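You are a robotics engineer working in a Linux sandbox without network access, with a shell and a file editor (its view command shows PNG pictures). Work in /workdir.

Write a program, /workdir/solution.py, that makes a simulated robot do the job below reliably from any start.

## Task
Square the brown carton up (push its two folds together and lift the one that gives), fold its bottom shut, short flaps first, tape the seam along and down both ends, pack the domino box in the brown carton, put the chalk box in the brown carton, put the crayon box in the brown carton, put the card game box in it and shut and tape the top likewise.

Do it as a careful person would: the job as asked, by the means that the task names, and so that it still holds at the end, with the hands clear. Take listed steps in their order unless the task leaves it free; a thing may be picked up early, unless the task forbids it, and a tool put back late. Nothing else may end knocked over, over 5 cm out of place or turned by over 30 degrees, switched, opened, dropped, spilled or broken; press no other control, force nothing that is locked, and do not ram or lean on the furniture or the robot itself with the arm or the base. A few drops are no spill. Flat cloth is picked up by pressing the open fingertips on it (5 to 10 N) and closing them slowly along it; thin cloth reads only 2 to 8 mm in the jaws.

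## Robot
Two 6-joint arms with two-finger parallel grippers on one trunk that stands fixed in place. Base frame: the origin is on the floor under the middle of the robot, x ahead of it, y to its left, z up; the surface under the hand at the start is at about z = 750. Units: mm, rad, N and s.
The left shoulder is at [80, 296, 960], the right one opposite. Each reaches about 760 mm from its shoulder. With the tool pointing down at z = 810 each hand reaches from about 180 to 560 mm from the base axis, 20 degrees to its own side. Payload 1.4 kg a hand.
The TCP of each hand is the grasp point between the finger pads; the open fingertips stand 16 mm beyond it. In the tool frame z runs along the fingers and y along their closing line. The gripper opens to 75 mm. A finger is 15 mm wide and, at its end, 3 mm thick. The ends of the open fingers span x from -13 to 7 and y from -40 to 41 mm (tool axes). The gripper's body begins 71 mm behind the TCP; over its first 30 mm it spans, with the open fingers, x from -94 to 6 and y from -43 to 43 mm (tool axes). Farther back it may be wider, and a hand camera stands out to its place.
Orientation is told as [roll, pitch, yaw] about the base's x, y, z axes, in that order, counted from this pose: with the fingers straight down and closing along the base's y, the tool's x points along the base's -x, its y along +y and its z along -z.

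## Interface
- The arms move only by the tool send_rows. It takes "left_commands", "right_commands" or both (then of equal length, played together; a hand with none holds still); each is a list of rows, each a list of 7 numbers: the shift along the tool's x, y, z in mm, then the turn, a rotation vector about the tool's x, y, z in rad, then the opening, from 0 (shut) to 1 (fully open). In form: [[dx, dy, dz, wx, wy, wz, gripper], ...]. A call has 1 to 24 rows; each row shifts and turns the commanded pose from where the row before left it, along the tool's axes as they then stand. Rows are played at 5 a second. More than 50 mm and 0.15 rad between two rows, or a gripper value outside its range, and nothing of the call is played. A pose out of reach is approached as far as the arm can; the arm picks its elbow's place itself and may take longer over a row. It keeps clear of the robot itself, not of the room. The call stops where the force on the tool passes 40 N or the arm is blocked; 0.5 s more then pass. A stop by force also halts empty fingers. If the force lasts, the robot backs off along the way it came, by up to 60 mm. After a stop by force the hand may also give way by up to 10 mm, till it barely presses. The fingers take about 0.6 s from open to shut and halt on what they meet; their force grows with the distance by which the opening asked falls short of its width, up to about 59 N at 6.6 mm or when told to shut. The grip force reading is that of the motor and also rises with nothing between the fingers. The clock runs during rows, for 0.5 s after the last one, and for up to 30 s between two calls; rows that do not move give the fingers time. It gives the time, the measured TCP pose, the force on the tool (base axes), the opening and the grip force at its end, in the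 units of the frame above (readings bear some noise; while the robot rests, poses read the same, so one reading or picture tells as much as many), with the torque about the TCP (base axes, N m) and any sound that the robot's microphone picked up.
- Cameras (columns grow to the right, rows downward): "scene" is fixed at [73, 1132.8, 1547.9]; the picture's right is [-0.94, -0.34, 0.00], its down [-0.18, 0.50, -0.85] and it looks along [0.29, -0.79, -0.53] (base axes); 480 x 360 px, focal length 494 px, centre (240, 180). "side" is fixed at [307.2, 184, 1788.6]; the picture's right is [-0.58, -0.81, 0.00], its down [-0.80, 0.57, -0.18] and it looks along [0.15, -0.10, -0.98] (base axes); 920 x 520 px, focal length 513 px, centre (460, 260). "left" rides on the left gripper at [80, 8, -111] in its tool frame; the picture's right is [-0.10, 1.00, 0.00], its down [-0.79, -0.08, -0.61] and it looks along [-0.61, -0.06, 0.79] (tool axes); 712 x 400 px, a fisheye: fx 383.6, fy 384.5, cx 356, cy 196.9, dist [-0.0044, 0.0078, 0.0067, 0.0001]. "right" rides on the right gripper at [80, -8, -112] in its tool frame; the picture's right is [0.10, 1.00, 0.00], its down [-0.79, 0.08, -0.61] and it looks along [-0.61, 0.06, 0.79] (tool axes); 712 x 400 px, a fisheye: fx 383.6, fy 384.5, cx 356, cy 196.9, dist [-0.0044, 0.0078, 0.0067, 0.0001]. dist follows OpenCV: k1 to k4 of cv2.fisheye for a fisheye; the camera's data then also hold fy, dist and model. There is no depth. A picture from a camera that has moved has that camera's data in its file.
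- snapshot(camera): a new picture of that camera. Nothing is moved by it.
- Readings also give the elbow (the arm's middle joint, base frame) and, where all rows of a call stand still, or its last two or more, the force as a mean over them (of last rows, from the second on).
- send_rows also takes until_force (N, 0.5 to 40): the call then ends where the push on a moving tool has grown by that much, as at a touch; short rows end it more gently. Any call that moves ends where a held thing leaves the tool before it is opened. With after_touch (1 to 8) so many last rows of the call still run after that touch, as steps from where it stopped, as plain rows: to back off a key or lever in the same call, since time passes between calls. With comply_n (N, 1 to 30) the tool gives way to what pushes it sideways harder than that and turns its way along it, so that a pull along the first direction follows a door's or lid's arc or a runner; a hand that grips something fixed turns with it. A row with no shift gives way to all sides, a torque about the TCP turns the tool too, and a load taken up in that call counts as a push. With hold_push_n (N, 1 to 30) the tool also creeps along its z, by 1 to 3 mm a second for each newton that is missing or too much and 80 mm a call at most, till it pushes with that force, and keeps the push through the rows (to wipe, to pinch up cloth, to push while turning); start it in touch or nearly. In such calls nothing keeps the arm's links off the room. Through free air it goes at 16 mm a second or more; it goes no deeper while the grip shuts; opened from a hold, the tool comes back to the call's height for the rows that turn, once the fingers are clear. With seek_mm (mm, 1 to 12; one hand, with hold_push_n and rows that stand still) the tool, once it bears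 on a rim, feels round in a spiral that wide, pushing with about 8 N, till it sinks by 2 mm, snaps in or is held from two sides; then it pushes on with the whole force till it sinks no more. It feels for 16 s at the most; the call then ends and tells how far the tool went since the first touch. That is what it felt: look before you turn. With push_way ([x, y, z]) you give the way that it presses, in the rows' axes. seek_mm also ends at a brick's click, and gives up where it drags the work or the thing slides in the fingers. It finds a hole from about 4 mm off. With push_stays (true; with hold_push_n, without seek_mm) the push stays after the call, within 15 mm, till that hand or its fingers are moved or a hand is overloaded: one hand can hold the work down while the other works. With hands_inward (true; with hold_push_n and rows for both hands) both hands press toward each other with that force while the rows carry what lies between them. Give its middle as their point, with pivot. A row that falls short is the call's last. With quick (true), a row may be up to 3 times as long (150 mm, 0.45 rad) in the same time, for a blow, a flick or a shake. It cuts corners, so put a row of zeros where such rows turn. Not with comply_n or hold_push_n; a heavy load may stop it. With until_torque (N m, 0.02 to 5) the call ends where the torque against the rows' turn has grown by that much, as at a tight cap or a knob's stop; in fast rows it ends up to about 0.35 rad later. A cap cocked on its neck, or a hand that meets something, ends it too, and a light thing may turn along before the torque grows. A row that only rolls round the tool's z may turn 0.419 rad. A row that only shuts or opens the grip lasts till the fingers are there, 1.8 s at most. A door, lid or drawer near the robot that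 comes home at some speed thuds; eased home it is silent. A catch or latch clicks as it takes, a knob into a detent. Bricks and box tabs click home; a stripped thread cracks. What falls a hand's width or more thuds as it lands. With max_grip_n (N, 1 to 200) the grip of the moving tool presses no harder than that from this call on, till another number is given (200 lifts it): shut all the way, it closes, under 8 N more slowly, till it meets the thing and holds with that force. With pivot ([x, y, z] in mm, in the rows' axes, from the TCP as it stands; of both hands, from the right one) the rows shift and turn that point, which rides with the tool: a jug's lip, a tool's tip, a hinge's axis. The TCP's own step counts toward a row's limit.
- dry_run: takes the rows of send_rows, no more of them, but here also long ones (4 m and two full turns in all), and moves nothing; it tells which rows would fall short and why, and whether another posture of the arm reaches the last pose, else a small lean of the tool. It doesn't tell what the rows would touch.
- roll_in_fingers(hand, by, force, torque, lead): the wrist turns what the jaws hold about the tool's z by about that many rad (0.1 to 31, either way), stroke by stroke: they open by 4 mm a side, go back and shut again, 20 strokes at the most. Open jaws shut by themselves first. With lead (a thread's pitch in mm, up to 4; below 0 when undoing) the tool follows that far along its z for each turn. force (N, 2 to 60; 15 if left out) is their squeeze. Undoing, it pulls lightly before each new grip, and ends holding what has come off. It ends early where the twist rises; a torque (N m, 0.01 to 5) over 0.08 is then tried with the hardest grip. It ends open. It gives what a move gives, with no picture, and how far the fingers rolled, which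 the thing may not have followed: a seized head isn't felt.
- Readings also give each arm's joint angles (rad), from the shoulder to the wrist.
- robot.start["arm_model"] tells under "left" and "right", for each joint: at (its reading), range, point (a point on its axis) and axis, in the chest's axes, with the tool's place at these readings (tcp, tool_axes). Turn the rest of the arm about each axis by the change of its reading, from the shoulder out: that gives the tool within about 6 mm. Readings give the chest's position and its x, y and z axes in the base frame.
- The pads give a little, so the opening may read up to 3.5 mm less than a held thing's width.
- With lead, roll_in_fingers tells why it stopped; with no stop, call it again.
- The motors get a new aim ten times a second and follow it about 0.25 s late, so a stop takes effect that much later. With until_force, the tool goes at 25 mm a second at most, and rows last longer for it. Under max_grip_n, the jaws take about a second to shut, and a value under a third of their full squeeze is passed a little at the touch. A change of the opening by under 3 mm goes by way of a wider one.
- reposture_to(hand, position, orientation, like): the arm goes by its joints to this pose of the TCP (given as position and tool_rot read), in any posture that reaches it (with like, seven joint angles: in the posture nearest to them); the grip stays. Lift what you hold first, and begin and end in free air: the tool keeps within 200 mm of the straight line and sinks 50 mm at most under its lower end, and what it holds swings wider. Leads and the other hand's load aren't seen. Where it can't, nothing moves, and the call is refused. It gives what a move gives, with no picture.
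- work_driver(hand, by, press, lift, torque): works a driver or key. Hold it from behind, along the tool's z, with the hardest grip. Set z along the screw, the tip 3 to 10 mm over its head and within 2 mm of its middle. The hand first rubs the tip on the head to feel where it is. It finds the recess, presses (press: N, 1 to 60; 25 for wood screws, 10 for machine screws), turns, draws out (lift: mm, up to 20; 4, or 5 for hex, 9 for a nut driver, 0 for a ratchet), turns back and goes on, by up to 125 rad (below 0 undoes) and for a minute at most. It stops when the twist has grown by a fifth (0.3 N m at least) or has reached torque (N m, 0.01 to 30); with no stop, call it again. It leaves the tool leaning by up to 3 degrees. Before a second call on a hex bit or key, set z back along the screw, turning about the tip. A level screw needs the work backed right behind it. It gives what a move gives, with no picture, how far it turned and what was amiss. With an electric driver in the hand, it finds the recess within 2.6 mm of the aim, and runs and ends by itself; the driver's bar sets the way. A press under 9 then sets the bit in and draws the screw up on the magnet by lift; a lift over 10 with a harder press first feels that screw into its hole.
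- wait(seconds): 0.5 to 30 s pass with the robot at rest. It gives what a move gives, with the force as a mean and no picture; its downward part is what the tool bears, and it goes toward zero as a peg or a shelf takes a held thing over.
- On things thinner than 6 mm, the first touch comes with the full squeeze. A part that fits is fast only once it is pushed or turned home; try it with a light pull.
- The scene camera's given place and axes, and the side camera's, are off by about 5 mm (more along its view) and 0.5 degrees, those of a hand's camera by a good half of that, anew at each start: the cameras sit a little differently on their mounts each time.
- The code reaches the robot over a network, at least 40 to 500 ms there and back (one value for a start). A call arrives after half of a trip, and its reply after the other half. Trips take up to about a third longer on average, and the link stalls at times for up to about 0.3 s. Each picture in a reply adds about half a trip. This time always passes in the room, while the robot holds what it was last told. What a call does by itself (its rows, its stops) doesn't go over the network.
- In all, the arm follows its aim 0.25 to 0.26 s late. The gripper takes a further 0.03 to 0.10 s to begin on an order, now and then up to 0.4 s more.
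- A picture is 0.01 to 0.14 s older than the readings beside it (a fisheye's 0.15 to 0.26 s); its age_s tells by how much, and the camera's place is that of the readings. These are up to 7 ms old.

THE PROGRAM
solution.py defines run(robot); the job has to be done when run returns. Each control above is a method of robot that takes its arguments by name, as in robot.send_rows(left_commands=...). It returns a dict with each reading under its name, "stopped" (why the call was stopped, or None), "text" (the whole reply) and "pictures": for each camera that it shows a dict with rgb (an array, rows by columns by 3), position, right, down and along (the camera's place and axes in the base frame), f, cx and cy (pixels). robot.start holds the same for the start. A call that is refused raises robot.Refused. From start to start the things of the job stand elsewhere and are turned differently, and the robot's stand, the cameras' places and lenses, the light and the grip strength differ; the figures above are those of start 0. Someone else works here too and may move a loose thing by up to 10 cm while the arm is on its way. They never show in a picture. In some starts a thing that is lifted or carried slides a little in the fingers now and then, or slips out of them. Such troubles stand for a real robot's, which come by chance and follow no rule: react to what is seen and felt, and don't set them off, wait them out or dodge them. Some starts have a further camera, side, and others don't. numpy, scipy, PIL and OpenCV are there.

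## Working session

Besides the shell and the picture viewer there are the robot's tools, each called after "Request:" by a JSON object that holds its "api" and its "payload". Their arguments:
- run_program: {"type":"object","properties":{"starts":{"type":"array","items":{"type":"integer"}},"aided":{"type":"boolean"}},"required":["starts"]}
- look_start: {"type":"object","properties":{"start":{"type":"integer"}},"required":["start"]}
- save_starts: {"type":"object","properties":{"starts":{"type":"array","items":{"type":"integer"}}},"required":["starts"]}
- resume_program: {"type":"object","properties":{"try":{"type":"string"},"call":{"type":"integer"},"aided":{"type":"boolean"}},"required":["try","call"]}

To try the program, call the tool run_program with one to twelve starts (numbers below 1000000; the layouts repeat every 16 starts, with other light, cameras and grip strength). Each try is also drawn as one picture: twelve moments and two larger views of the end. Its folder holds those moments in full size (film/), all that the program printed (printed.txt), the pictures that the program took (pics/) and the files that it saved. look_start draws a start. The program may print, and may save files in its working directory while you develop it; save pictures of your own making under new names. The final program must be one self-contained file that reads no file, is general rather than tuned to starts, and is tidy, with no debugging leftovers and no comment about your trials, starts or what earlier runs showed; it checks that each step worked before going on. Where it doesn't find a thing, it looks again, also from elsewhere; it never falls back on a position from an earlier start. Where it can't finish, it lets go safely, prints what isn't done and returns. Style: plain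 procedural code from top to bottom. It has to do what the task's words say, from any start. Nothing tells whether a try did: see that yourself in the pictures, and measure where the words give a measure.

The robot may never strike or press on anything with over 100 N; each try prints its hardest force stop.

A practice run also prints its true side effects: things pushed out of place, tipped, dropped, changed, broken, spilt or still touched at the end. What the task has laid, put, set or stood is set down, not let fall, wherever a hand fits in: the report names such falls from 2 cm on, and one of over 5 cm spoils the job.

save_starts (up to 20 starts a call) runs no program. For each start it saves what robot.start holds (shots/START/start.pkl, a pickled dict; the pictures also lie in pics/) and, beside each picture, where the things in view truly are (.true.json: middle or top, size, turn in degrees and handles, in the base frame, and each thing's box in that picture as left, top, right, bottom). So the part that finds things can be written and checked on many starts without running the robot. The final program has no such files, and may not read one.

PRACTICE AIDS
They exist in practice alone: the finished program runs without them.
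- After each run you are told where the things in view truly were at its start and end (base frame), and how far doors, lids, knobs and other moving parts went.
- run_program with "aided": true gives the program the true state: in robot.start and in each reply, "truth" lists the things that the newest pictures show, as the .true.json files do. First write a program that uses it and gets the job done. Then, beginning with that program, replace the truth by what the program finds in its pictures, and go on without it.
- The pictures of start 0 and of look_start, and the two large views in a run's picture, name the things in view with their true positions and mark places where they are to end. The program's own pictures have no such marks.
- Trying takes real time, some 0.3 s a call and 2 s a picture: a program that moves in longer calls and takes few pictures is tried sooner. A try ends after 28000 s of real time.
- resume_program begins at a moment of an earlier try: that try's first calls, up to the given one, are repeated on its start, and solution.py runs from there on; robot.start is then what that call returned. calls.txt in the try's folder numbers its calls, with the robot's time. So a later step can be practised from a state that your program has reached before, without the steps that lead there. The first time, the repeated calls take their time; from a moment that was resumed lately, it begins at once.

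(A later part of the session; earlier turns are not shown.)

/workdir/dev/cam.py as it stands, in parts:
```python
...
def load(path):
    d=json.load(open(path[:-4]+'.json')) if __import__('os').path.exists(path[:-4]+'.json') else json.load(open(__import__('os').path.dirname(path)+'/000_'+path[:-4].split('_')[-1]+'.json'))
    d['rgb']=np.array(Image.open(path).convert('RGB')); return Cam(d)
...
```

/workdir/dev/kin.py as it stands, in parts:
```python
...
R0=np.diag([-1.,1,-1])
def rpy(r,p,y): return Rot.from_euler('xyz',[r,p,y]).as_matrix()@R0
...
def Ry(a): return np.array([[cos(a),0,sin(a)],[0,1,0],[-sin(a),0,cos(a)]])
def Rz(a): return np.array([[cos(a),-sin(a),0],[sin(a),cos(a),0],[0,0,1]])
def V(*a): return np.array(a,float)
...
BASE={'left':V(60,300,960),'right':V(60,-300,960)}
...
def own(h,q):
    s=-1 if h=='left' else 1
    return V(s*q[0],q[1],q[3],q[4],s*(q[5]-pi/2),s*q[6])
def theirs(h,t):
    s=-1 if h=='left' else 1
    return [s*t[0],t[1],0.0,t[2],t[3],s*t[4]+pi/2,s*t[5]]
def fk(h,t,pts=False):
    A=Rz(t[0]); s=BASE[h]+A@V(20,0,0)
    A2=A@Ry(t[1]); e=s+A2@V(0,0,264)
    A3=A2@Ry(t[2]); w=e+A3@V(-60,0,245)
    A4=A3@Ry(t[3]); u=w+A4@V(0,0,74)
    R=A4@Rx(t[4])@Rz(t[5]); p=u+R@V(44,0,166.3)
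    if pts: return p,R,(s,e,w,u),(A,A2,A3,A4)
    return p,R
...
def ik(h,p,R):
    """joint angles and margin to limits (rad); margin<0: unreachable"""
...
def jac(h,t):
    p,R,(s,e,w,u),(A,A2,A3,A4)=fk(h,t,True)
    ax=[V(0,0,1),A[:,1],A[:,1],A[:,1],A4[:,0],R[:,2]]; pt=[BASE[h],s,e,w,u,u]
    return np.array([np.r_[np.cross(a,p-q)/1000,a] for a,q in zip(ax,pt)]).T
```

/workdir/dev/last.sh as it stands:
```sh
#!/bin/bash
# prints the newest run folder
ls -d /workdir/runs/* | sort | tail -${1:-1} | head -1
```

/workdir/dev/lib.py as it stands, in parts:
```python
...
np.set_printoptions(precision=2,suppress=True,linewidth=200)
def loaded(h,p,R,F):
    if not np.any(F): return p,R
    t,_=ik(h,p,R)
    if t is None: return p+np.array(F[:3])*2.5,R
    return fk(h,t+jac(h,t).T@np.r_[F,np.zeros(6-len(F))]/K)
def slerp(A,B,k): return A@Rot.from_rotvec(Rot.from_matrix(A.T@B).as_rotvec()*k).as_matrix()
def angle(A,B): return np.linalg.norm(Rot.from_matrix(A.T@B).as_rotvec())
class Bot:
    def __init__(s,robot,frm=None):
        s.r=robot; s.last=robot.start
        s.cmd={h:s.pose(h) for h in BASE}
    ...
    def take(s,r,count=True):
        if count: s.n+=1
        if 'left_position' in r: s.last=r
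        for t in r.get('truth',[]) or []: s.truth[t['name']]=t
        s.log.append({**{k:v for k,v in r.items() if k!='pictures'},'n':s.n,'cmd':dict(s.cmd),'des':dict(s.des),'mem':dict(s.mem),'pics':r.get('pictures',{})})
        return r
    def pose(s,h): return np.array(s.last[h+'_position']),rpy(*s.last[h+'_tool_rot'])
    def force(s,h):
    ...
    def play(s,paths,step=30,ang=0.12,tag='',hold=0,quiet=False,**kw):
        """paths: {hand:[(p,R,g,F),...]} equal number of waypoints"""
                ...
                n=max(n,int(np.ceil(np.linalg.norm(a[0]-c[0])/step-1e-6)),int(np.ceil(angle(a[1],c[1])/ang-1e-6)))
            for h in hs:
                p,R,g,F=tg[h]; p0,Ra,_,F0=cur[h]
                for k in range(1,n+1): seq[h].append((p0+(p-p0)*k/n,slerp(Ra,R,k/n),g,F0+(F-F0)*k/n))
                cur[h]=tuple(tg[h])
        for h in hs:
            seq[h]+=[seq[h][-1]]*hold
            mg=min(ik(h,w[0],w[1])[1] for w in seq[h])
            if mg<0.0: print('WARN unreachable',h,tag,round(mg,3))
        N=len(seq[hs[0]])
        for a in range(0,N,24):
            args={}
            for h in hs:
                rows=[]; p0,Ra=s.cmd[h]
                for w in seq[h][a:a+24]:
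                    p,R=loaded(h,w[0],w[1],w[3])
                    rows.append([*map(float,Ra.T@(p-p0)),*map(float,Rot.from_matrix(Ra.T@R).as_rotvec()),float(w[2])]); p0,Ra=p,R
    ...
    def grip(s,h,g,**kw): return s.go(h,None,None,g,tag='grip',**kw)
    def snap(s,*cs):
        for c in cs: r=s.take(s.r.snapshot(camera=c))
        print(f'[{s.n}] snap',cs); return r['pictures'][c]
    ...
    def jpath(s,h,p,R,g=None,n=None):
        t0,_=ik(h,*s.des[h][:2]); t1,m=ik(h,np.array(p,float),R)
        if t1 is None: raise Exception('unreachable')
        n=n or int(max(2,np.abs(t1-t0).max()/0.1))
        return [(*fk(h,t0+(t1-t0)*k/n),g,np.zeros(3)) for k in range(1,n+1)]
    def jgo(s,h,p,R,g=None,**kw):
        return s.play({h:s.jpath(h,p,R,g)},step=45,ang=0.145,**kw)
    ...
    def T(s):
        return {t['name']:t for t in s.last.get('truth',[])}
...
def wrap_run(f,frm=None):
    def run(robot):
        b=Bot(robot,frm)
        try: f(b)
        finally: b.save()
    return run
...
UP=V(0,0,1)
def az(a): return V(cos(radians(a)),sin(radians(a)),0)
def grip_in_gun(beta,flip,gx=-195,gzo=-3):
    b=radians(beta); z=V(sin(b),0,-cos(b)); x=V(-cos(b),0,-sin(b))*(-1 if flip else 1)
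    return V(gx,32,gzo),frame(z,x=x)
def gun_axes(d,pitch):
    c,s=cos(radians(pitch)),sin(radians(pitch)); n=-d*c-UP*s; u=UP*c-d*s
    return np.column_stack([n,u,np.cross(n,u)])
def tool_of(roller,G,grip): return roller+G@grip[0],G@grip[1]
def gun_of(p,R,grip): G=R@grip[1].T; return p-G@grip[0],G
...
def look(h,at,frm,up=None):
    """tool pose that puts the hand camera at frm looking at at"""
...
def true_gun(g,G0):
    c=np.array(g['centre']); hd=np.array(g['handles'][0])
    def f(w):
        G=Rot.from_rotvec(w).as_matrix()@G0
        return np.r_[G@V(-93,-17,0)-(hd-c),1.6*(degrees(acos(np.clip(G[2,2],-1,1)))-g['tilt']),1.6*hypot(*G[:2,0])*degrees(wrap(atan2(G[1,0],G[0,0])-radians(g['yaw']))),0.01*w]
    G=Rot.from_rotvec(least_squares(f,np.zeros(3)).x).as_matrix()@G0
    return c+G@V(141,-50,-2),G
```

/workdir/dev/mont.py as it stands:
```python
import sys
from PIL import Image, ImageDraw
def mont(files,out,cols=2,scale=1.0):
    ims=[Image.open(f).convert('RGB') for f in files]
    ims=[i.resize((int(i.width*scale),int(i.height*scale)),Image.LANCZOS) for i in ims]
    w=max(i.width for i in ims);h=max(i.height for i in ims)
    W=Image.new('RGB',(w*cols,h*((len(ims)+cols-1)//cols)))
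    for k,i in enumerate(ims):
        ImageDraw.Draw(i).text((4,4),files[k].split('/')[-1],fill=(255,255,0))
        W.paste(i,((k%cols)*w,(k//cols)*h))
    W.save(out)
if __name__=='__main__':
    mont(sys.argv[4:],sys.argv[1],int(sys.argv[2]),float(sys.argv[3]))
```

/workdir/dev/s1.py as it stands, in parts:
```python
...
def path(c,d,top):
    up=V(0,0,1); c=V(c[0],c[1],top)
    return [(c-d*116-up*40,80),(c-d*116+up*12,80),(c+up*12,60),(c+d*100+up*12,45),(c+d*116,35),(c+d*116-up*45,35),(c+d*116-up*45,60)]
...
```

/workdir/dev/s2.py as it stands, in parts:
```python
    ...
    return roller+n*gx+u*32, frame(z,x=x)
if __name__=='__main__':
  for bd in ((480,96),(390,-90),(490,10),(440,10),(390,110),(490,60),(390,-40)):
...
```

View /workdir/v/a.png

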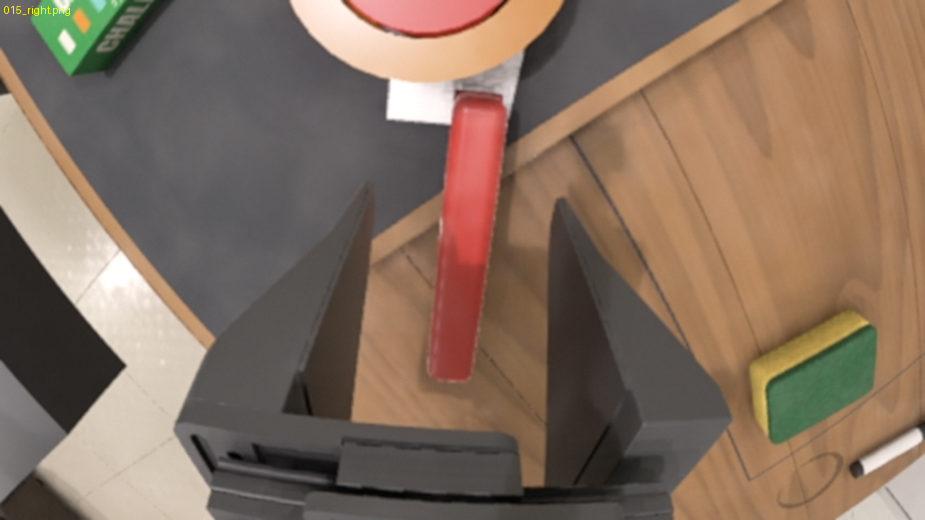

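```bash
cd /workdir/dev; python3 - <<'E'
from lib import *
L=pickle.load(open('../runs/014_start14/log.pkl','rb'))
rows=[]
for e in L:
    if e['n'] in(6,18,19,20,21) and 'right_position' in e:
        g=grip_in_gun(0,0) if e['n']==6 else grip_in_gun(15,1)
        t=own('right',e['right_joint angles']); tc,_=ik('right',*e['cmd']['right']); rows.append((t,K*(tc-t),g)); print(e['n'],(K*(tc-t)).round(2))
def f(x):
    o=[]
    for t,tau,g in rows:
        p,R=fk('right',t); r,G=gun_of(p,R,g); c=r+G@V(x[1],x[2],0); F=V(0,0,x[0])
        o+=list((jac('right',t).T@np.r_[F,np.cross(c-p,F)/1000]-tau)/V(4,4,4,1,1,1))
    return o
r=least_squares(f,[4,-120,45]); print(r.x,np.reshape(r.fun,(-1,6))*V(4,4,4,1,1,1))
E
```

```text
6 [ 0.19 -1.25 -0.69  0.07 -0.16 -0.03]
18 [ 0.09 -1.95 -0.59  0.14 -0.51  0.  ]
19 [ 0.13 -0.3  -0.49 -0.07  0.18 -0.15]
20 [ 0.15 -1.8  -1.29 -0.75  0.22 -0.43]
21 [ 0.15 -0.84 -1.5  -0.82  0.22 -0.45]
[  3.22 -88.16  71.76] [[-0.19  0.12  0.05 -0.02 -0.07  0.03]
 [-0.09  0.98 -0.05 -0.02 -0.09  0.02]
 [-0.13 -0.79 -0.72 -0.4  -0.04 -0.04]
 [-0.15  0.72 -0.06  0.13 -0.05  0.02]
 [-0.15 -0.24  0.32  0.2  -0.06  0.04]]
```

```bash
cd /workdir; python3 - <<'E'
s=open('/workdir/dev/lib.py').read()
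s=s.replace('''def loaded(h,p,R,F):
    if not np.any(F): return p,R
    t,_=ik(h,p,R)
    if t is None: return p+np.array(F[:3])*2.5,R
    return fk(h,t+jac(h,t).T@np.r_[F,np.zeros(6-len(F))]/K)''','''LOAD={}
def loaded(h,p,R,F):
    """LOAD[h]=(weight, centre of mass, point where F acts), points in the tool frame"""
    if not np.any(F) and h not in LOAD: return p,R
    t,_=ik(h,p,R)
    if t is None: return p+np.array(F[:3])*2.5,R
    w=np.r_[F,np.zeros(6-len(F))]
    if h in LOAD:
        W,c,a=LOAD[h]; w=w+np.r_[0,0,W,(np.cross(R@c,[0,0,W])+np.cross(R@a,w[:3]))/1000]
    return fk(h,t+jac(h,t).T@w/K)''')
s+='''
def hold_gun(grip,W=3.7):
    LOAD['right']=(W,grip[1].T@(V(-115,55,0)-grip[0]),grip[1].T@(-grip[0]))
def gun_path(b,grip,way,n=8):
    """way: list of (roller,G[,F])"""
    r0,G0=gun_of(*b.des['right'][:2],grip); F0=b.des['right'][3]; out=[]
    for w in way:
        r,G=w[:2]; F=np.array(w[2],float) if len(w)>2 else Z
        m=max(1,int(np.ceil(angle(G0,G)/0.1)))
        out+=[(*tool_of(r0+(r-r0)*k/m,slerp(G0,G,k/m),grip),None,F0+(F-F0)*k/m) for k in range(1,m+1)]
        r0,G0,F0=r,G,F
    return out
def gunrep(b,grip):
    g=b.T().get('red tape gun'); r,G=gun_of(*b.pose('right'),grip); rd,Gd=gun_of(*b.des['right'][:2],grip)
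    s=f"   {b.n} meas {r.round(0)} d {(r-rd).round(0)} {np.degrees(Rot.from_matrix(Gd.T@G).as_rotvec()).round(1)}"
    if g:
        rt,Gt=true_gun(g,G); s+=f" true {rt.round(0)} tilt {g['tilt']} rel {np.degrees(Rot.from_matrix(G.T@Gt).as_rotvec()).round(1)} low {g['foot_top_z'][0]}"
    print(s,[l[:90] for l in b.last['text'].split('\\n') if not l.startswith(('left','right','chest','clock','stops so far'))] or '',flush=True)
'''
open('/workdir/dev/lib.py','w').write(s)
E
cat > solution.py <<'E'
import sys; sys.path.insert(0,'/workdir/dev')
from lib import *
def main(b):
    g1=grip_in_gun(15,1); g1=(Rz(radians(-4))@(g1[0]-V(-195,32,0))+V(-195,32,0),Rz(radians(-4))@g1[1]); hold_gun(g1)
    d=az(135); G=gun_axes(d,45); r0=V(440,-140,767+12.5)
    def mv(way,step=30,**kw): b.play({'right':gun_path(b,g1,way)},step=step,hold=2,quiet=True,**kw); gunrep(b,g1)
    b.jgo('left',*look('left',r0+d*30,(560,130,900)),quiet=True)
    mv([(V(500,-250,900),Rz(radians(0))@Ry(radians(10))),(r0+UP*70,G)])
    mv([(r0+UP*10,G)],10)
    for f in (3,6,10): mv([(r0,G,(0,0,-f))],8)
    for s in (30,60,90): mv([(r0+d*s,G,(0,0,-10))],8)
    b.snap('left')
    mv([(r0+d*100+UP*30,G)],8)
    b.snap('left','scene')
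run=wrap_run(main,('013_start14',18))
E
```

```text
(no output)
```

Request:
{"api": "resume_program", "payload": {"try": "013_start14", "call": 18, "aided": true}}

```text
start 14: the program ran to its end; ended at 42 s after 13 calls; force stops 0; side effects: tape gun is still touched; picture: runs/015_start14/film.png
truly, at the start (base frame, mm): domino box middle [502.0, 206.0, 777.0], turned 116.0 degrees; brown carton inside top [345.0, 30.0, 832.0], turned -90.0 degrees; chalk box middle [300.0, -275.0, 774.0], turned 2.0 degrees; crayon box middle [313.0, 296.0, 773.0], turned -127.0 degrees; card game box middle [499.0, -278.0, 771.0], turned -105.0 degrees; brown carton back bottom flap middle [304.0, -110.0, 770.0], turned to 0.0 degrees (shut 90.0, open 0.0); brown carton left bottom flap middle [308.0, 60.0, 767.0], turned to 0.0 degrees (shut 90.0, open 0.0); brown carton back wall middle [390.0, -110.0, 770.0], turned to 178.0 degrees (shut 90.0, open 0.0); brown carton left wall middle [390.0, 60.0, 767.0], turned to 2.0 degrees (shut 90.0, open 0.0); brown carton front bottom flap middle [304.0, 30.0, 761.0], turned to 0.0 degrees (shut 90.0, open 0.0); black work board middle [390.0, -40.0, 754.0], turned -90.0 degrees; brown carton back top flap middle [476.0, -110.0, 770.0], turned to 0.0 degrees (shut 90.0, open 0.0); brown carton left top flap middle [472.0, 60.0, 767.0], turned to 0.0 degrees (shut 90.0, open 0.0); brown carton front top flap middle [476.0, 30.0, 761.0], turned to 0.0 degrees (shut 90.0, open 0.0); base tier left door middle [368.0, 434.0, 871.0], turned to 0.0 degrees (shut 0.0, open 150.0); red tape gun middle [398.0, -400.0, 788.0], turned 0.0 degrees
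truly, at the end (base frame, mm): brown carton middle [390.0, 30.0, 761.0], turned -90.0 degrees; domino box middle [502.0, 206.0, 777.0], turned 116.0 degrees; brown carton inside top [345.0, 30.0, 832.0], turned -90.0 degrees; chalk box middle [300.0, -275.0, 774.0], turned 2.0 degrees; crayon box middle [313.0, 296.0, 773.0], turned -127.0 degrees; card game box middle [497.0, -275.0, 771.0], turned -107.0 degrees; red tape gun middle [390.0, -319.0, 968.0], turned 35.0 degrees; brown carton front top flap middle [476.0, 30.0, 761.0], turned to 0.0 degrees (shut 90.0, open 0.0); brown carton left top flap middle [472.0, 60.0, 767.0], turned to 0.0 degrees (shut 90.0, open 0.0); brown carton left wall middle [390.0, 60.0, 767.0], turned to 2.0 degrees (shut 90.0, open 0.0); black work board middle [390.0, -40.0, 754.0], turned -90.0 degrees; brown carton back top flap middle [476.0, -110.0, 770.0], turned to 0.0 degrees (shut 90.0, open 0.0); brown carton back wall middle [390.0, -110.0, 770.0], turned to 178.0 degrees (shut 90.0, open 0.0); brown carton left bottom flap middle [308.0, 60.0, 767.0], turned to 0.0 degrees (shut 90.0, open 0.0); brown carton front bottom flap middle [304.0, 30.0, 761.0], turned to 0.0 degrees (shut 90.0, open 0.0); carton leaflet middle [708.0, 35.0, 883.0], turned -89.0 degrees
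truly, parts that move: brown carton back bottom flap turns from 90 (shut) to 0 (open) degrees: 0 at the start, 0 to 0 on the way, 0 at the end; brown carton left bottom flap turns from 90 (shut) to 0 (open) degrees: 0 at the start, 0 to 0 on the way, 0 at the end; brown carton back wall turns from 90 (shut) to 0 (open) degrees: 178 at the start, 178 to 178 on the way, 178 at the end; brown carton left wall turns from 90 (shut) to 0 (open) degrees: 2 at the start, 2 to 2 on the way, 2 at the end; brown carton front bottom flap turns from 90 (shut) to 0 (open) degrees: 0 at the start, 0 to 0 on the way, 0 at the end; brown carton back top flap turns from 90 (shut) to 0 (open) degrees: 0 at the start, 0 to 0 on the way, 0 at the end; brown carton left top flap turns from 90 (shut) to 0 (open) degrees: 0 at the start, 0 to 0 on the way, 0 at the end; brown carton front top flap turns from 90 (shut) to 0 (open) degrees: 0 at the start, 0 to 0 on the way, 0 at the end
1 is at']
   21 meas [ 523. -300.  912.] d [0. 0. 0.] [0. 0. 0.] true [ 516. -294.  906.] tilt 3 rel [-0.1  1.3  0.4] low 878.0 
WARN unreachable right  -1.07
[22 t=36.6]  r p=(348,-385,919) d=(0,0,0) dr=(0,0,0) F=(-0.0,0.0,0.0) w=22.0 ['right hand out of reach, approached as far as the arm can: row 1 (row 1: joint 6 at its end (1 is at']
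   22 meas [ 526. -297.  924.] d [0. 0. 0.] [0. 0. 0.] true [ 519. -292.  918.] tilt 2 rel [0.3 1.3 0.1] low 890.0 
WARN unreachable right  -1.061
[23 t=37.4]  r p=(351,-381,923) d=(0,0,0) dr=(0,0,0) F=(0.0,0.0,-0.1) w=22.0 ['right hand out of reach, approached as far as the arm can: row 1 (row 1: joint 6 at its end (1 is at']
   23 meas [ 528. -295.  934.] d [0. 0. 0.] [0. 0. 0.] true [ 522. -291.  927.] tilt 3 rel [ 0.3  1.4 -0.3] low 892.0 
WARN unreachable right  -1.066
[24 t=38.2]  r p=(354,-379,930) d=(0,0,0) dr=(0,0,0) F=(0.0,0.0,-0.1) w=22.0 ['right hand out of reach, approached as far as the arm can: row 1 (row 1: joint 6 at its end (1 is at']
   24 meas [ 531. -293.  948.] d [0. 0. 0.] [0. 0. 0.] true [ 524. -288.  941.] tilt 5 rel [ 1.1  1.3 -0.1] low 895.0 
WARN unreachable right  -1.067
[25 t=39.0]  r p=(357,-377,936) d=(0,0,0) dr=(0,0,0) F=(0.2,0.1,-0.1) w=22.0 ['right hand out of reach, approached as far as the arm can: row 1 (row 1: joint 6 at its end (1 is at']
   25 meas [ 534. -292.  963.] d [0. 0. 0.] [0. 0. 0.] true [ 528. -286.  954.] tilt 7 rel [ 1.   1.5 -0.1] low 896.0 
WARN unreachable right  -1.067
[26 t=39.8]  r p=(360,-374,941) d=(0,0,0) dr=(0,0,0) F=(-0.0,-0.0,0.1) w=22.0 ['right hand out of reach, approached as far as the arm can: row 1 (row 1: joint 6 at its end (1 is at']
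   26 meas [ 535. -290.  976.] d [0. 0. 0.] [0. 0. 0.] true [ 529. -284.  971.] tilt 9 rel [-1.2  0.7  0.2] low 898.0 
WARN unreachable right  -1.06
[27 t=40.6]  r p=(362,-371,947) d=(0,0,0) dr=(0,0,0) F=(-0.0,0.1,-0.0) w=22.0 ['right hand out of reach, approached as far as the arm can: row 1 (row 1: joint 6 at its end (1 is at']
   27 meas [ 537. -288.  989.] d [0. 0. 0.] [0. 0. 0.] true [ 531. -282.  980.] tilt 11 rel [ 0.2  1.4 -0. ] low 899.0 
[28] snap ('left',)
WARN unreachable right  -1.058
[29 t=41.6]  r p=(365,-367,954) d=(0,0,0) dr=(0,0,0) F=(0.2,0.2,-0.3) w=22.0 ['right hand out of reach, approached as far as the arm can: row 1 (row 1: joint 6 at its end (1 is at']
   29 meas [ 537. -284. 1002.] d [0. 0. 0.] [0. 0. 0.] true [ 532. -280.  996.] tilt 13 rel [-0.6  1.1 -0.4] low 902.0 
[31] snap ('left', 'scene')
```

```bash
cd /workdir; python3 dev/mont.py v/a.png 2 1.0 $(ls $(dev/last.sh)/pics/*.png | tail -3)
```

```text
(no output)
```

View /workdir/v/a.png

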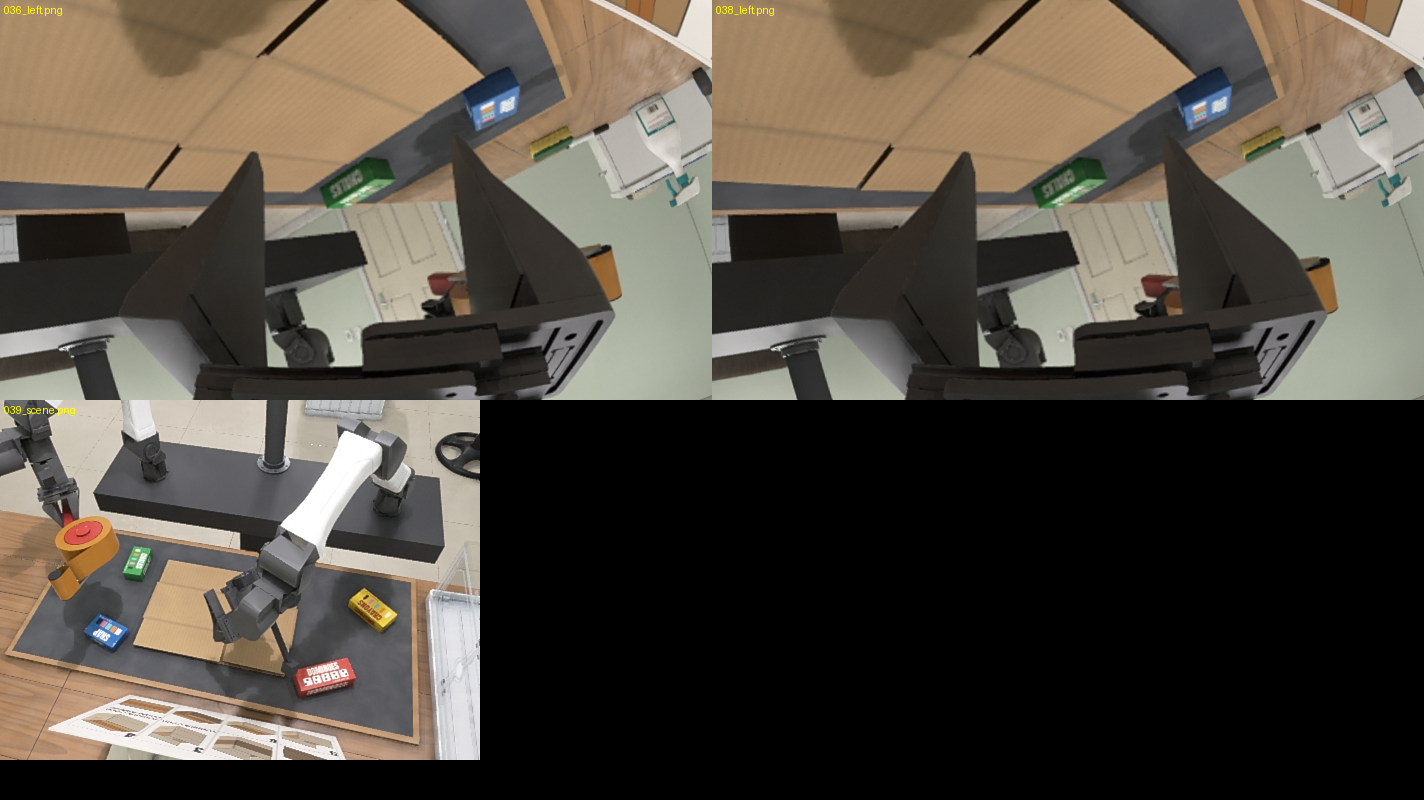

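```bash
cd /workdir; python3 - <<'E'
s=open('/workdir/dev/lib.py').read()
s=s.replace("if mg<0.0: print('WARN unreachable',h,tag,round(mg,3))","if mg<0.0: raise Exception(f'unreachable {h} {tag} {mg:.2f}')")
s+='''
def gun_swing(b,grip,r,G,zmin,n=24):
    out=[]
    for k,(p,R,g,F) in enumerate(b.jpath('right',*tool_of(r,G,grip),n=n)):
        out.append((p+UP*max(0,zmin-gun_of(p,R,grip)[0][2]),R,g,F))
    return out
'''
open('/workdir/dev/lib.py','w').write(s)
E
cat > solution.py <<'E'
import sys; sys.path.insert(0,'/workdir/dev')
from lib import *
def main(b):
    g1=grip_in_gun(15,1); g1=(Rz(radians(-4))@(g1[0]-V(-195,32,0))+V(-195,32,0),Rz(radians(-4))@g1[1]); hold_gun(g1)
    d=az(135); G=gun_axes(d,45); r0=V(440,-140,767+12.5)
    def mv(way,step=30,**kw): b.play({'right':gun_path(b,g1,way)},step=step,hold=2,quiet=True,**kw); gunrep(b,g1)
    b.jgo('left',*look('left',r0+d*30,(560,130,900)),quiet=True)
    b.play({'right':gun_swing(b,g1,r0+UP*70,G,849)},step=45,ang=0.145,hold=1,quiet=True); gunrep(b,g1)
    mv([(r0+UP*10,G)],10)
    for f in (3,6,10): mv([(r0,G,(0,0,-f))],8)
    for s in (30,60,90): mv([(r0+d*s,G,(0,0,-10))],8)
    b.snap('left')
    mv([(r0+d*100+UP*30,G)],8)
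    b.snap('left','scene')
run=wrap_run(main,('013_start14',18))
E
cat > dev/fake.py <<'E'
"""dry run of solution.py against an ideal robot, from a logged state"""
import sys,pickle,runpy,os
sys.path.insert(0,'/workdir/dev')
from kin import *
class Fake:
    def __init__(s,start,cmd=None):
        s.start=start; s.P={h:(np.array(start[h+'_position']),rpy(*start[h+'_tool_rot'])) for h in BASE} if cmd is None else dict(cmd); s.t=0
    def rep(s):
        r=dict(s.start); r['stopped']=None; r['text']=''; r['clock']=round(s.t,1)
        for h in BASE:
            p,R=s.P[h]; r[h+'_position']=list(p); r[h+'_tool_rot']=list(Rot.from_matrix(R@R0.T).as_euler('xyz')); t,m=ik(h,p,R)
            if t is not None: r[h+'_joint angles']=theirs(h,t)
        r['pictures']={c:{} for c in('left','right','scene','side')}
        return r
    def send_rows(s,left_commands=None,right_commands=None,**k):
        for h,rows in(('left',left_commands),('right',right_commands)):
            for w in rows or []:
                p,R=s.P[h]; s.P[h]=(p+R@w[:3],R@Rot.from_rotvec(w[3:6]).as_matrix())
                assert np.linalg.norm(w[:3])<=50 and np.linalg.norm(w[3:6])<=0.15,w
                m=ik(h,*s.P[h])[1]
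                if m<0: print('FAKE out of reach',h,round(m,2),s.P[h][0].round(0))
        s.t+=0.7+0.2*len(left_commands or right_commands); return s.rep()
    def snapshot(s,camera): return s.rep()
    def wait(s,seconds): return s.rep()
if __name__=='__main__':
    os.makedirs('/tmp/fk',exist_ok=True); os.chdir('/tmp/fk')
    if len(sys.argv)>2:
        e=[x for x in pickle.load(open(f'/workdir/runs/{sys.argv[1]}/log.pkl','rb')) if x['n']<=int(sys.argv[2]) and 'left_position' in x][-1]; r=Fake(e,e['cmd'])
    else: r=Fake(pickle.load(open(f'/workdir/shots/{sys.argv[1]}/start.pkl','rb')))
    runpy.run_path('/workdir/solution.py')['run'](r); print('time',r.t)
E
python3 dev/fake.py 013_start14 18 2>&1 | grep -E "FAKE|Error|Exception|time"
```

```text
time 32.5
```

Request:
{"api": "resume_program", "payload": {"try": "013_start14", "call": 18, "aided": true}}

```text
start 14: the program ran to its end; ended at 60 s after 14 calls; force stops 0; side effects: tape gun is still touched; picture: runs/016_start14/film.png
truly, at the start (base frame, mm): domino box middle [502.0, 206.0, 777.0], turned 116.0 degrees; brown carton inside top [345.0, 30.0, 832.0], turned -90.0 degrees; chalk box middle [300.0, -275.0, 774.0], turned 2.0 degrees; crayon box middle [313.0, 296.0, 773.0], turned -127.0 degrees; card game box middle [499.0, -278.0, 771.0], turned -105.0 degrees; brown carton back bottom flap middle [304.0, -110.0, 770.0], turned to 0.0 degrees (shut 90.0, open 0.0); brown carton left bottom flap middle [308.0, 60.0, 767.0], turned to 0.0 degrees (shut 90.0, open 0.0); brown carton back wall middle [390.0, -110.0, 770.0], turned to 178.0 degrees (shut 90.0, open 0.0); brown carton left wall middle [390.0, 60.0, 767.0], turned to 2.0 degrees (shut 90.0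, open 0.0); brown carton front bottom flap middle [304.0, 30.0, 761.0], turned to 0.0 degrees (shut 90.0, open 0.0); black work board middle [390.0, -40.0, 754.0], turned -90.0 degrees; brown carton back top flap middle [476.0, -110.0, 770.0], turned to 0.0 degrees (shut 90.0, open 0.0); brown carton left top flap middle [472.0, 60.0, 767.0], turned to 0.0 degrees (shut 90.0, open 0.0); brown carton front top flap middle [476.0, 30.0, 761.0], turned to 0.0 degrees (shut 90.0, open 0.0); base tier left door middle [368.0, 434.0, 871.0], turned to 0.0 degrees (shut 0.0, open 150.0); red tape gun middle [398.0, -400.0, 788.0], turned 0.0 degrees
truly, at the end (base frame, mm): brown carton middle [390.0, 30.0, 761.0], turned -90.0 degrees; domino box middle [502.0, 206.0, 777.0], turned 116.0 degrees; brown carton inside top [345.0, 30.0, 832.0], turned -90.0 degrees; chalk box middle [300.0, -275.0, 774.0], turned 2.0 degrees; crayon box middle [313.0, 296.0, 773.0], turned -127.0 degrees; card game box middle [497.0, -275.0, 771.0], turned -107.0 degrees; red tape gun middle [324.0, -29.0, 937.0], turned -47.0 degrees; brown carton front top flap middle [476.0, 30.0, 761.0], turned to 0.0 degrees (shut 90.0, open 0.0); brown carton left top flap middle [472.0, 60.0, 767.0], turned to 0.0 degrees (shut 90.0, open 0.0); brown carton left wall middle [390.0, 60.0, 767.0], turned to 2.0 degrees (shut 90.0, open 0.0); black work board middle [390.0, -40.0, 754.0], turned -90.0 degrees; brown carton back top flap middle [476.0, -110.0, 769.0], turned to 0.4 degrees (shut 90.0, open 0.0); brown carton back wall middle [390.0, -110.0, 770.0], turned to 178.0 degrees (shut 90.0, open 0.0); brown carton left bottom flap middle [307.0, 60.0, 767.0], turned to 0.0 degrees (shut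 90.0, open 0.0); brown carton front bottom flap middle [304.0, 30.0, 761.0], turned to 0.0 degrees (shut 90.0, open 0.0); carton leaflet middle [708.0, 35.0, 883.0], turned -89.0 degrees
truly, parts that move: brown carton back bottom flap turns from 90 (shut) to 0 (open) degrees: 0 at the start, 0 to 0 on the way, 0 at the end; brown carton left bottom flap turns from 90 (shut) to 0 (open) degrees: 0 at the start, 0 to 0 on the way, 0 at the end; brown carton back wall turns from 90 (shut) to 0 (open) degrees: 178 at the start, 178 to 178 on the way, 178 at the end; brown carton left wall turns from 90 (shut) to 0 (open) degrees: 2 at the start, 2 to 2 on the way, 2 at the end; brown carton front bottom flap turns from 90 (shut) to 0 (open) degrees: 0 at the start, 0 to 0 on the way, 0 at the end; brown carton back top flap turns from 90 (shut) to 0 (open) degrees: 0 at the start, 0 to 0.4 on the way, 0.4 at the end; brown carton left top flap turns from 90 (shut) to 0 (open) degrees: 0 at the start, 0 to 0 on the way, 0 at the end; brown carton front top flap turns from 90 (shut) to 0 (open) degrees: 0 at the start, 0 to 0 on the way, 0 at the end
   21 meas [ 438. -138.  851.] d [-2.  2.  1.] [-0.4  0.2 -0.4] true [ 436. -143.  847.] tilt 87 rel [-2.7 -1.4  0.5] low 828.0 
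   22 meas [ 438. -140.  787.] d [-2.  0. -2.] [-0.3  0.  -0.4] true [ 434. -144.  785.] tilt 87 rel [-2.5 -1.4  0.3] low 766.0 
   23 meas [ 442. -138.  783.] d [2. 2. 3.] [ 0.8  0.4 -0.2] true [ 440. -144.  783.] tilt 88 rel [-2.8 -1.2  0.8] low 763.0 
   24 meas [ 440. -137.  781.] d [0. 3. 2.] [ 0.3  0.4 -0.3] true [ 441. -144.  782.] tilt 88 rel [-2.5 -1.   1.1] low 763.0 
   25 meas [ 438. -136.  779.] d [-2.  4. -1.] [ 0.   0.4 -0.6] true [ 439. -144.  782.] tilt 88 rel [-2.1 -1.2  1.2] low 763.0 
   26 meas [ 419. -131.  778.] d [ -0. -12.  -1.] [-0.  -1.6  1.1] true [ 422. -141.  782.] tilt 87 rel [-1.3 -1.4  1.7] low 763.0 
   27 meas [ 397. -118.  778.] d [ -1. -20.  -2.] [-0.3 -2.5  2.1] true [ 401. -129.  782.] tilt 86 rel [-1.6 -1.3  2.2] low 763.0 
   28 meas [ 377. -100.  777.] d [  1. -24.  -2.] [-0.5 -2.8  2.7] true [ 383. -113.  784.] tilt 85 rel [-2.5 -1.3  3.1] low 764.0 
[29] snap ('left',)
   30 meas [366. -72. 804.] d [-3. -3. -6.] [-0.9 -0.4 -0.1] true [368. -80. 804.] tilt 86 rel [-3.1 -1.2  1.5] low 785.0 
[32] snap ('left', 'scene')
```

```bash
cd /workdir; python3 dev/mont.py v/a.png 2 0.9 $(ls $(dev/last.sh)/pics/*left.png | tail -2)
```

```text
(no output)
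```

View /workdir/v/a.png

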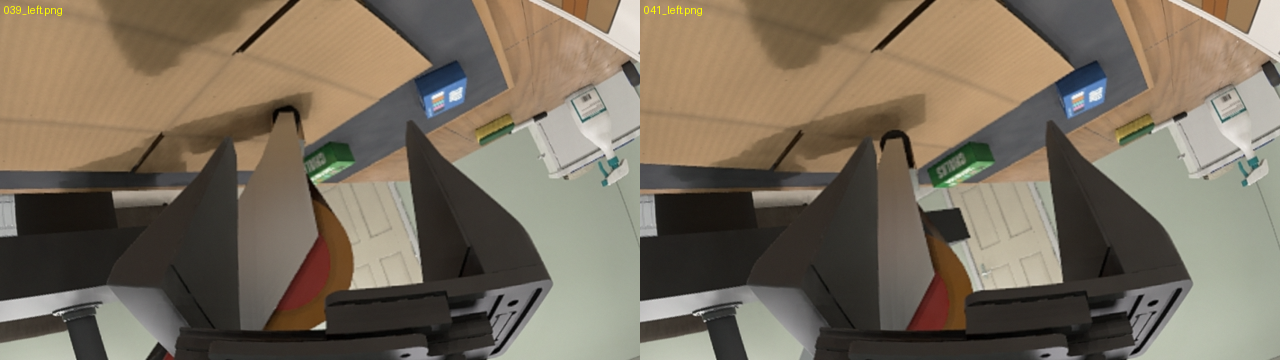

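```bash
cd /workdir; cat > solution.py <<'E'
import sys; sys.path.insert(0,'/workdir/dev')
from lib import *
def main(b):
    g1=grip_in_gun(15,1); g1=(Rz(radians(-4))@(g1[0]-V(-195,32,0))+V(-195,32,0),Rz(radians(-4))@g1[1]); hold_gun(g1)
    D=Rot.from_rotvec(np.radians([-2.5,-1.3,1])).as_matrix().T; g1=(D@(g1[0]-V(-195,32,0))+V(-195,32,0),D@g1[1])
    d=az(135); r0=V(420,-120,767+12.5)
    def mv(way,step=30,hold=2,**kw): b.play({'right':gun_path(b,g1,way)},step=step,hold=hold,quiet=True,**kw); gunrep(b,g1)
    for pitch,sg in ((20,1),(75,1),(45,-1)):
        G=gun_axes(d,pitch); r=r0+(d*50 if sg<0 else 0)
        mv([(r+UP*25,G)])
        mv([(r,G),(r,G,(0,0,-14))],6,hold=10)
        mv([(r+sg*d*50,G,(0,0,-10))],6)
        mv([(r+sg*d*60+UP*25,G)],8)
        b.snap('left')
    b.snap('side')
run=wrap_run(main,('016_start14',32))
E
python3 dev/fake.py 016_start14 32 2>&1 | grep -E "FAKE|Error|Exception|time"
```

```text
    runpy.run_path('/workdir/solution.py')['run'](r); print('time',r.t)
    if mg<0.0: raise Exception(f'unreachable {h} {tag} {mg:.2f}')
Exception: unreachable right  -0.06
```

Request:
{"api": "resume_program", "payload": {"try": "016_start14", "call": 32, "aided": true}}

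```text
start 14: the program crashed; ended at 60 s after 0 calls; force stops 0; side effects: tape gun is still touched; picture: runs/017_start14/film.png
truly, at the start (base frame, mm): domino box middle [502.0, 206.0, 777.0], turned 116.0 degrees; brown carton inside top [345.0, 30.0, 832.0], turned -90.0 degrees; chalk box middle [300.0, -275.0, 774.0], turned 2.0 degrees; crayon box middle [313.0, 296.0, 773.0], turned -127.0 degrees; card game box middle [499.0, -278.0, 771.0], turned -105.0 degrees; brown carton back bottom flap middle [304.0, -110.0, 770.0], turned to 0.0 degrees (shut 90.0, open 0.0); brown carton left bottom flap middle [308.0, 60.0, 767.0], turned to 0.0 degrees (shut 90.0, open 0.0); brown carton back wall middle [390.0, -110.0, 770.0], turned to 178.0 degrees (shut 90.0, open 0.0); brown carton left wall middle [390.0, 60.0, 767.0], turned to 2.0 degrees (shut 90.0, open 0.0); brown carton front bottom flap middle [304.0, 30.0, 761.0], turned to 0.0 degrees (shut 90.0, open 0.0); black work board middle [390.0, -40.0, 754.0], turned -90.0 degrees; brown carton back top flap middle [476.0, -110.0, 770.0], turned to 0.0 degrees (shut 90.0, open 0.0); brown carton left top flap middle [472.0, 60.0, 767.0], turned to 0.0 degrees (shut 90.0, open 0.0); brown carton front top flap middle [476.0, 30.0, 761.0], turned to 0.0 degrees (shut 90.0, open 0.0); base tier left door middle [368.0, 434.0, 871.0], turned to 0.0 degrees (shut 0.0, open 150.0); red tape gun middle [398.0, -400.0, 788.0], turned 0.0 degrees
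truly, at the end (base frame, mm): brown carton middle [390.0, 30.0, 761.0], turned -90.0 degrees; domino box middle [502.0, 206.0, 777.0], turned 116.0 degrees; brown carton inside top [345.0, 30.0, 832.0], turned -90.0 degrees; chalk box middle [300.0, -275.0, 774.0], turned 2.0 degrees; crayon box middle [313.0, 296.0, 773.0], turned -127.0 degrees; card game box middle [497.0, -275.0, 771.0], turned -107.0 degrees; red tape gun middle [324.0, -29.0, 937.0], turned -47.0 degrees; brown carton front top flap middle [476.0, 30.0, 761.0], turned to 0.0 degrees (shut 90.0, open 0.0); brown carton left top flap middle [472.0, 60.0, 767.0], turned to 0.0 degrees (shut 90.0, open 0.0); brown carton left wall middle [390.0, 60.0, 767.0], turned to 2.0 degrees (shut 90.0, open 0.0); black work board middle [390.0, -40.0, 754.0], turned -90.0 degrees; brown carton back top flap middle [476.0, -110.0, 769.0], turned to 0.4 degrees (shut 90.0, open 0.0); brown carton back wall middle [390.0, -110.0, 770.0], turned to 178.0 degrees (shut 90.0, open 0.0); brown carton left bottom flap middle [307.0, 60.0, 767.0], turned to 0.0 degrees (shut 90.0, open 0.0); brown carton front bottom flap middle [304.0, 30.0, 761.0], turned to 0.0 degrees (shut 90.0, open 0.0); carton leaflet middle [708.0, 35.0, 883.0], turned -89.0 degrees
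truly, parts that move: brown carton back bottom flap turns from 90 (shut) to 0 (open) degrees: 0 at the start, 0 to 0 on the way, 0 at the end; brown carton left bottom flap turns from 90 (shut) to 0 (open) degrees: 0 at the start, 0 to 0 on the way, 0 at the end; brown carton back wall turns from 90 (shut) to 0 (open) degrees: 178 at the start, 178 to 178 on the way, 178 at the end; brown carton left wall turns from 90 (shut) to 0 (open) degrees: 2 at the start, 2 to 2 on the way, 2 at the end; brown carton front bottom flap turns from 90 (shut) to 0 (open) degrees: 0 at the start, 0 to 0 on the way, 0 at the end; brown carton back top flap turns from 90 (shut) to 0 (open) degrees: 0 at the start, 0 to 0.4 on the way, 0.4 at the end; brown carton left top flap turns from 90 (shut) to 0 (open) degrees: 0 at the start, 0 to 0 on the way, 0 at the end; brown carton front top flap turns from 90 (shut) to 0 (open) degrees: 0 at the start, 0 to 0 on the way, 0 at the end
Traceback (most recent call last):
  File "/workdir/dev/lib.py", line 115, in run
    try: f(b)
         ~^^^
  File "solution.py", line 10, in main
    mv([(r+UP*25,G)])
    ~~^^^^^^^^^^^^^^^
  File "solution.py", line 7, in mv
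    def mv(way,step=30,hold=2,**kw): b.play({'right':gun_path(b,g1,way)},step=step,hold=hold,quiet=True,**kw); gunrep(b,g1)
                                     ~~~~~~^^^^^^^^^^^^^^^^^^^^^^^^^^^^^^^^^^^^^^^^^^^^^^^^^^^^^^^^^^^^^^^^^^
  File "/workdir/dev/lib.py", line 65, in play
    if mg<0.0: raise Exception(f'unreachable {h} {tag} {mg:.2f}')
               ^^^^^^^^^^^^^^^^^^^^^^^^^^^^^^^^^^^^^^^^^^^^^^^^^^
Exception: unreachable right  -0.06
```

```bash
cd /workdir; python3 dev/mont.py v/a.png 2 0.8 $(ls $(dev/last.sh)/pics/*.png | tail -4)
```

```text
(no output)
```

View /workdir/v/a.png

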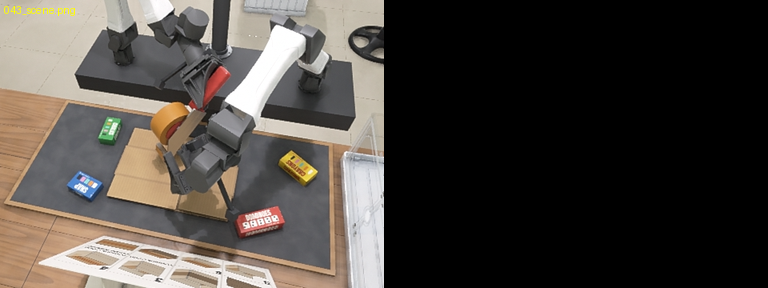

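```bash
cd /workdir; sed -i 's/r0=V(420,-120,767+12.5)/r0=V(470,-90,767+12.5)/; s/((20,1),(75,1),(45,-1))/((25,1),(75,1),(45,-1))/' solution.py
sed -i "s/    for pitch,sg in/    b.jgo('left',*look('left',r0+d*30,(540,200,920)),quiet=True)\n    for pitch,sg in/" solution.py
python3 dev/fake.py 016_start14 32 2>&1 | grep -E "FAKE|Error|Exception|time"
```

```text
time 53.99999999999999
```

Request:
{"api": "resume_program", "payload": {"try": "016_start14", "call": 32, "aided": true}}

```text
start 14: the program ran to its end; ended at 116 s after 20 calls; force stops 0; side effects: tape gun is still touched; picture: runs/018_start14/film.png
truly, at the start (base frame, mm): domino box middle [502.0, 206.0, 777.0], turned 116.0 degrees; brown carton inside top [345.0, 30.0, 832.0], turned -90.0 degrees; chalk box middle [300.0, -275.0, 774.0], turned 2.0 degrees; crayon box middle [313.0, 296.0, 773.0], turned -127.0 degrees; card game box middle [499.0, -278.0, 771.0], turned -105.0 degrees; brown carton back bottom flap middle [304.0, -110.0, 770.0], turned to 0.0 degrees (shut 90.0, open 0.0); brown carton left bottom flap middle [308.0, 60.0, 767.0], turned to 0.0 degrees (shut 90.0, open 0.0); brown carton back wall middle [390.0, -110.0, 770.0], turned to 178.0 degrees (shut 90.0, open 0.0); brown carton left wall middle [390.0, 60.0, 767.0], turned to 2.0 degrees (shut 90.0, open 0.0); brown carton front bottom flap middle [304.0, 30.0, 761.0], turned to 0.0 degrees (shut 90.0, open 0.0); black work board middle [390.0, -40.0, 754.0], turned -90.0 degrees; brown carton back top flap middle [476.0, -110.0, 770.0], turned to 0.0 degrees (shut 90.0, open 0.0); brown carton left top flap middle [472.0, 60.0, 767.0], turned to 0.0 degrees (shut 90.0, open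 0.0); brown carton front top flap middle [476.0, 30.0, 761.0], turned to 0.0 degrees (shut 90.0, open 0.0); base tier left door middle [368.0, 434.0, 871.0], turned to 0.0 degrees (shut 0.0, open 150.0); red tape gun middle [398.0, -400.0, 788.0], turned 0.0 degrees
truly, at the end (base frame, mm): brown carton middle [390.0, 30.0, 761.0], turned -90.0 degrees; domino box middle [502.0, 206.0, 777.0], turned 116.0 degrees; brown carton inside top [345.0, 30.0, 832.0], turned -90.0 degrees; chalk box middle [300.0, -275.0, 774.0], turned 2.0 degrees; crayon box middle [313.0, 296.0, 773.0], turned -127.0 degrees; card game box middle [497.0, -275.0, 771.0], turned -107.0 degrees; red tape gun middle [426.0, -54.0, 924.0], turned -47.0 degrees; brown carton left top flap middle [472.0, 60.0, 767.0], turned to 0.0 degrees (shut 90.0, open 0.0); brown carton front top flap middle [476.0, 30.0, 761.0], turned to 0.1 degrees (shut 90.0, open 0.0); brown carton left wall middle [390.0, 60.0, 767.0], turned to 2.0 degrees (shut 90.0, open 0.0); black work board middle [390.0, -40.0, 754.0], turned -90.0 degrees; brown carton back wall middle [390.0, -110.0, 770.0], turned to 178.0 degrees (shut 90.0, open 0.0); brown carton front bottom flap middle [303.0, 30.0, 761.0], turned to -0.0 degrees (shut 90.0, open 0.0); brown carton back top flap middle [476.0, -110.0, 769.0], turned to 0.5 degrees (shut 90.0, open 0.0); brown carton left bottom flap middle [307.0, 60.0, 767.0], turned to 0.0 degrees (shut 90.0, open 0.0); carton leaflet middle [708.0, 35.0, 883.0], turned -89.0 degrees
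truly, parts that move: brown carton back bottom flap turns from 90 (shut) to 0 (open) degrees: 0 at the start, 0 to 0 on the way, 0 at the end; brown carton left bottom flap turns from 90 (shut) to 0 (open) degrees: 0 at the start, 0 to 0 on the way, 0 at the end; brown carton back wall turns from 90 (shut) to 0 (open) degrees: 178 at the start, 178 to 178 on the way, 178 at the end; brown carton left wall turns from 90 (shut) to 0 (open) degrees: 2 at the start, 2 to 2 on the way, 2 at the end; brown carton front bottom flap turns from 90 (shut) to 0 (open) degrees: 0 at the start, 0 to 0 on the way, -0 at the end; brown carton back top flap turns from 90 (shut) to 0 (open) degrees: 0 at the start, 0 to 0.5 on the way, 0.5 at the end; brown carton left top flap turns from 90 (shut) to 0 (open) degrees: 0 at the start, 0 to 0 on the way, 0 at the end; brown carton front top flap turns from 90 (shut) to 0 (open) degrees: 0 at the start, 0 to 0.1 on the way, 0.1 at the end
   34 meas [467. -90. 802.] d [-3. -0. -2.] [-0.4 -0.1 -0.2] true [469. -87. 799.] tilt 89 rel [-1.1  0.9  0.3] low 782.0 
   36 meas [467. -84. 773.] d [-3.  6. -7.] [-0.1  0.5 -1.5] true [473. -86. 781.] tilt 90 rel [-0.3  0.3  2.6] low 766.0 
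   37 meas [432. -70. 775.] d [ -2. -15.  -5.] [-1.  -2.2  0.9] true [441. -75. 783.] tilt 88 rel [-0.3  0.2  3.4] low 767.0 
   38 meas [426. -49. 798.] d [-2. -2. -7.] [-1.  -0.1  0.1] true [431. -47. 795.] tilt 89 rel [-0.5  1.1  0.6] low 779.0 
[39] snap ('left',)
   40 meas [468. -90. 803.] d [-2. -0. -1.] [ 0.1 -0.2  0.2] true [465. -92. 800.] tilt 89 rel [-0.5 -0.7 -0.8] low 784.0 
[42 t=89.0]  r p=(460,-73,982) d=(0,0,0) dr=(0,0,0) F=(-0.4,-0.3,0.2) w=21.7 ['stopped in row 15 (right hand): the arm was blocked; the commanded pose is now the measured one']
   42 meas [474. -88. 785.] d [0. 0. 0.] [0. 0. 0.] true [474. -87. 783.] tilt 91 rel [ 2.1 -0.3 -1. ] low 767.0 ['stopped in row 15 (right hand): the arm was blocked; the commanded pose is now the measure']
   43 meas [447. -67. 783.] d [ 12. -12.   3.] [ 1.2 -0.1  2.4] true [450. -71. 784.] tilt 90 rel [ 0.5 -0.3 -0.2] low 768.0 
   44 meas [421. -53. 793.] d [ -7.  -5. -12.] [-0.4 -1.6 -0.7] true [420. -55. 788.] tilt 88 rel [ 1.6 -0.8 -0.9] low 773.0 
[45] snap ('left',)
   46 meas [428. -57. 797.] d [-7. -3. -7.] [-1.2 -1.  -0.9] true [430. -58. 794.] tilt 88 rel [-0.9  0.2  0. ] low 776.0 
   48 meas [431. -50. 779.] d [-3.  5. -1.] [-0.7  0.4 -0.8] true [438. -53. 784.] tilt 90 rel [0.3 0.1 1.4] low 766.0 
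   49 meas [468. -85. 780.] d [-2.  5.  1.] [ 0.   0.5 -0.6] true [472. -87. 784.] tilt 90 rel [-0.5  0.   1.2] low 765.0 
   50 meas [ 469. -102.  793.] d [ -8.  -5. -11.] [-1.8 -1.2 -0.3] true [ 468. -101.  788.] tilt 87 rel [-1.1 -0.2 -0.4] low 770.0 
[51] snap ('left',)
[52] snap ('side',)
```

```bash
cd /workdir; python3 dev/mont.py v/a.png 2 0.8 $(ls $(dev/last.sh)/pics/*.png | tail -4)
```

```text
(no output)
```

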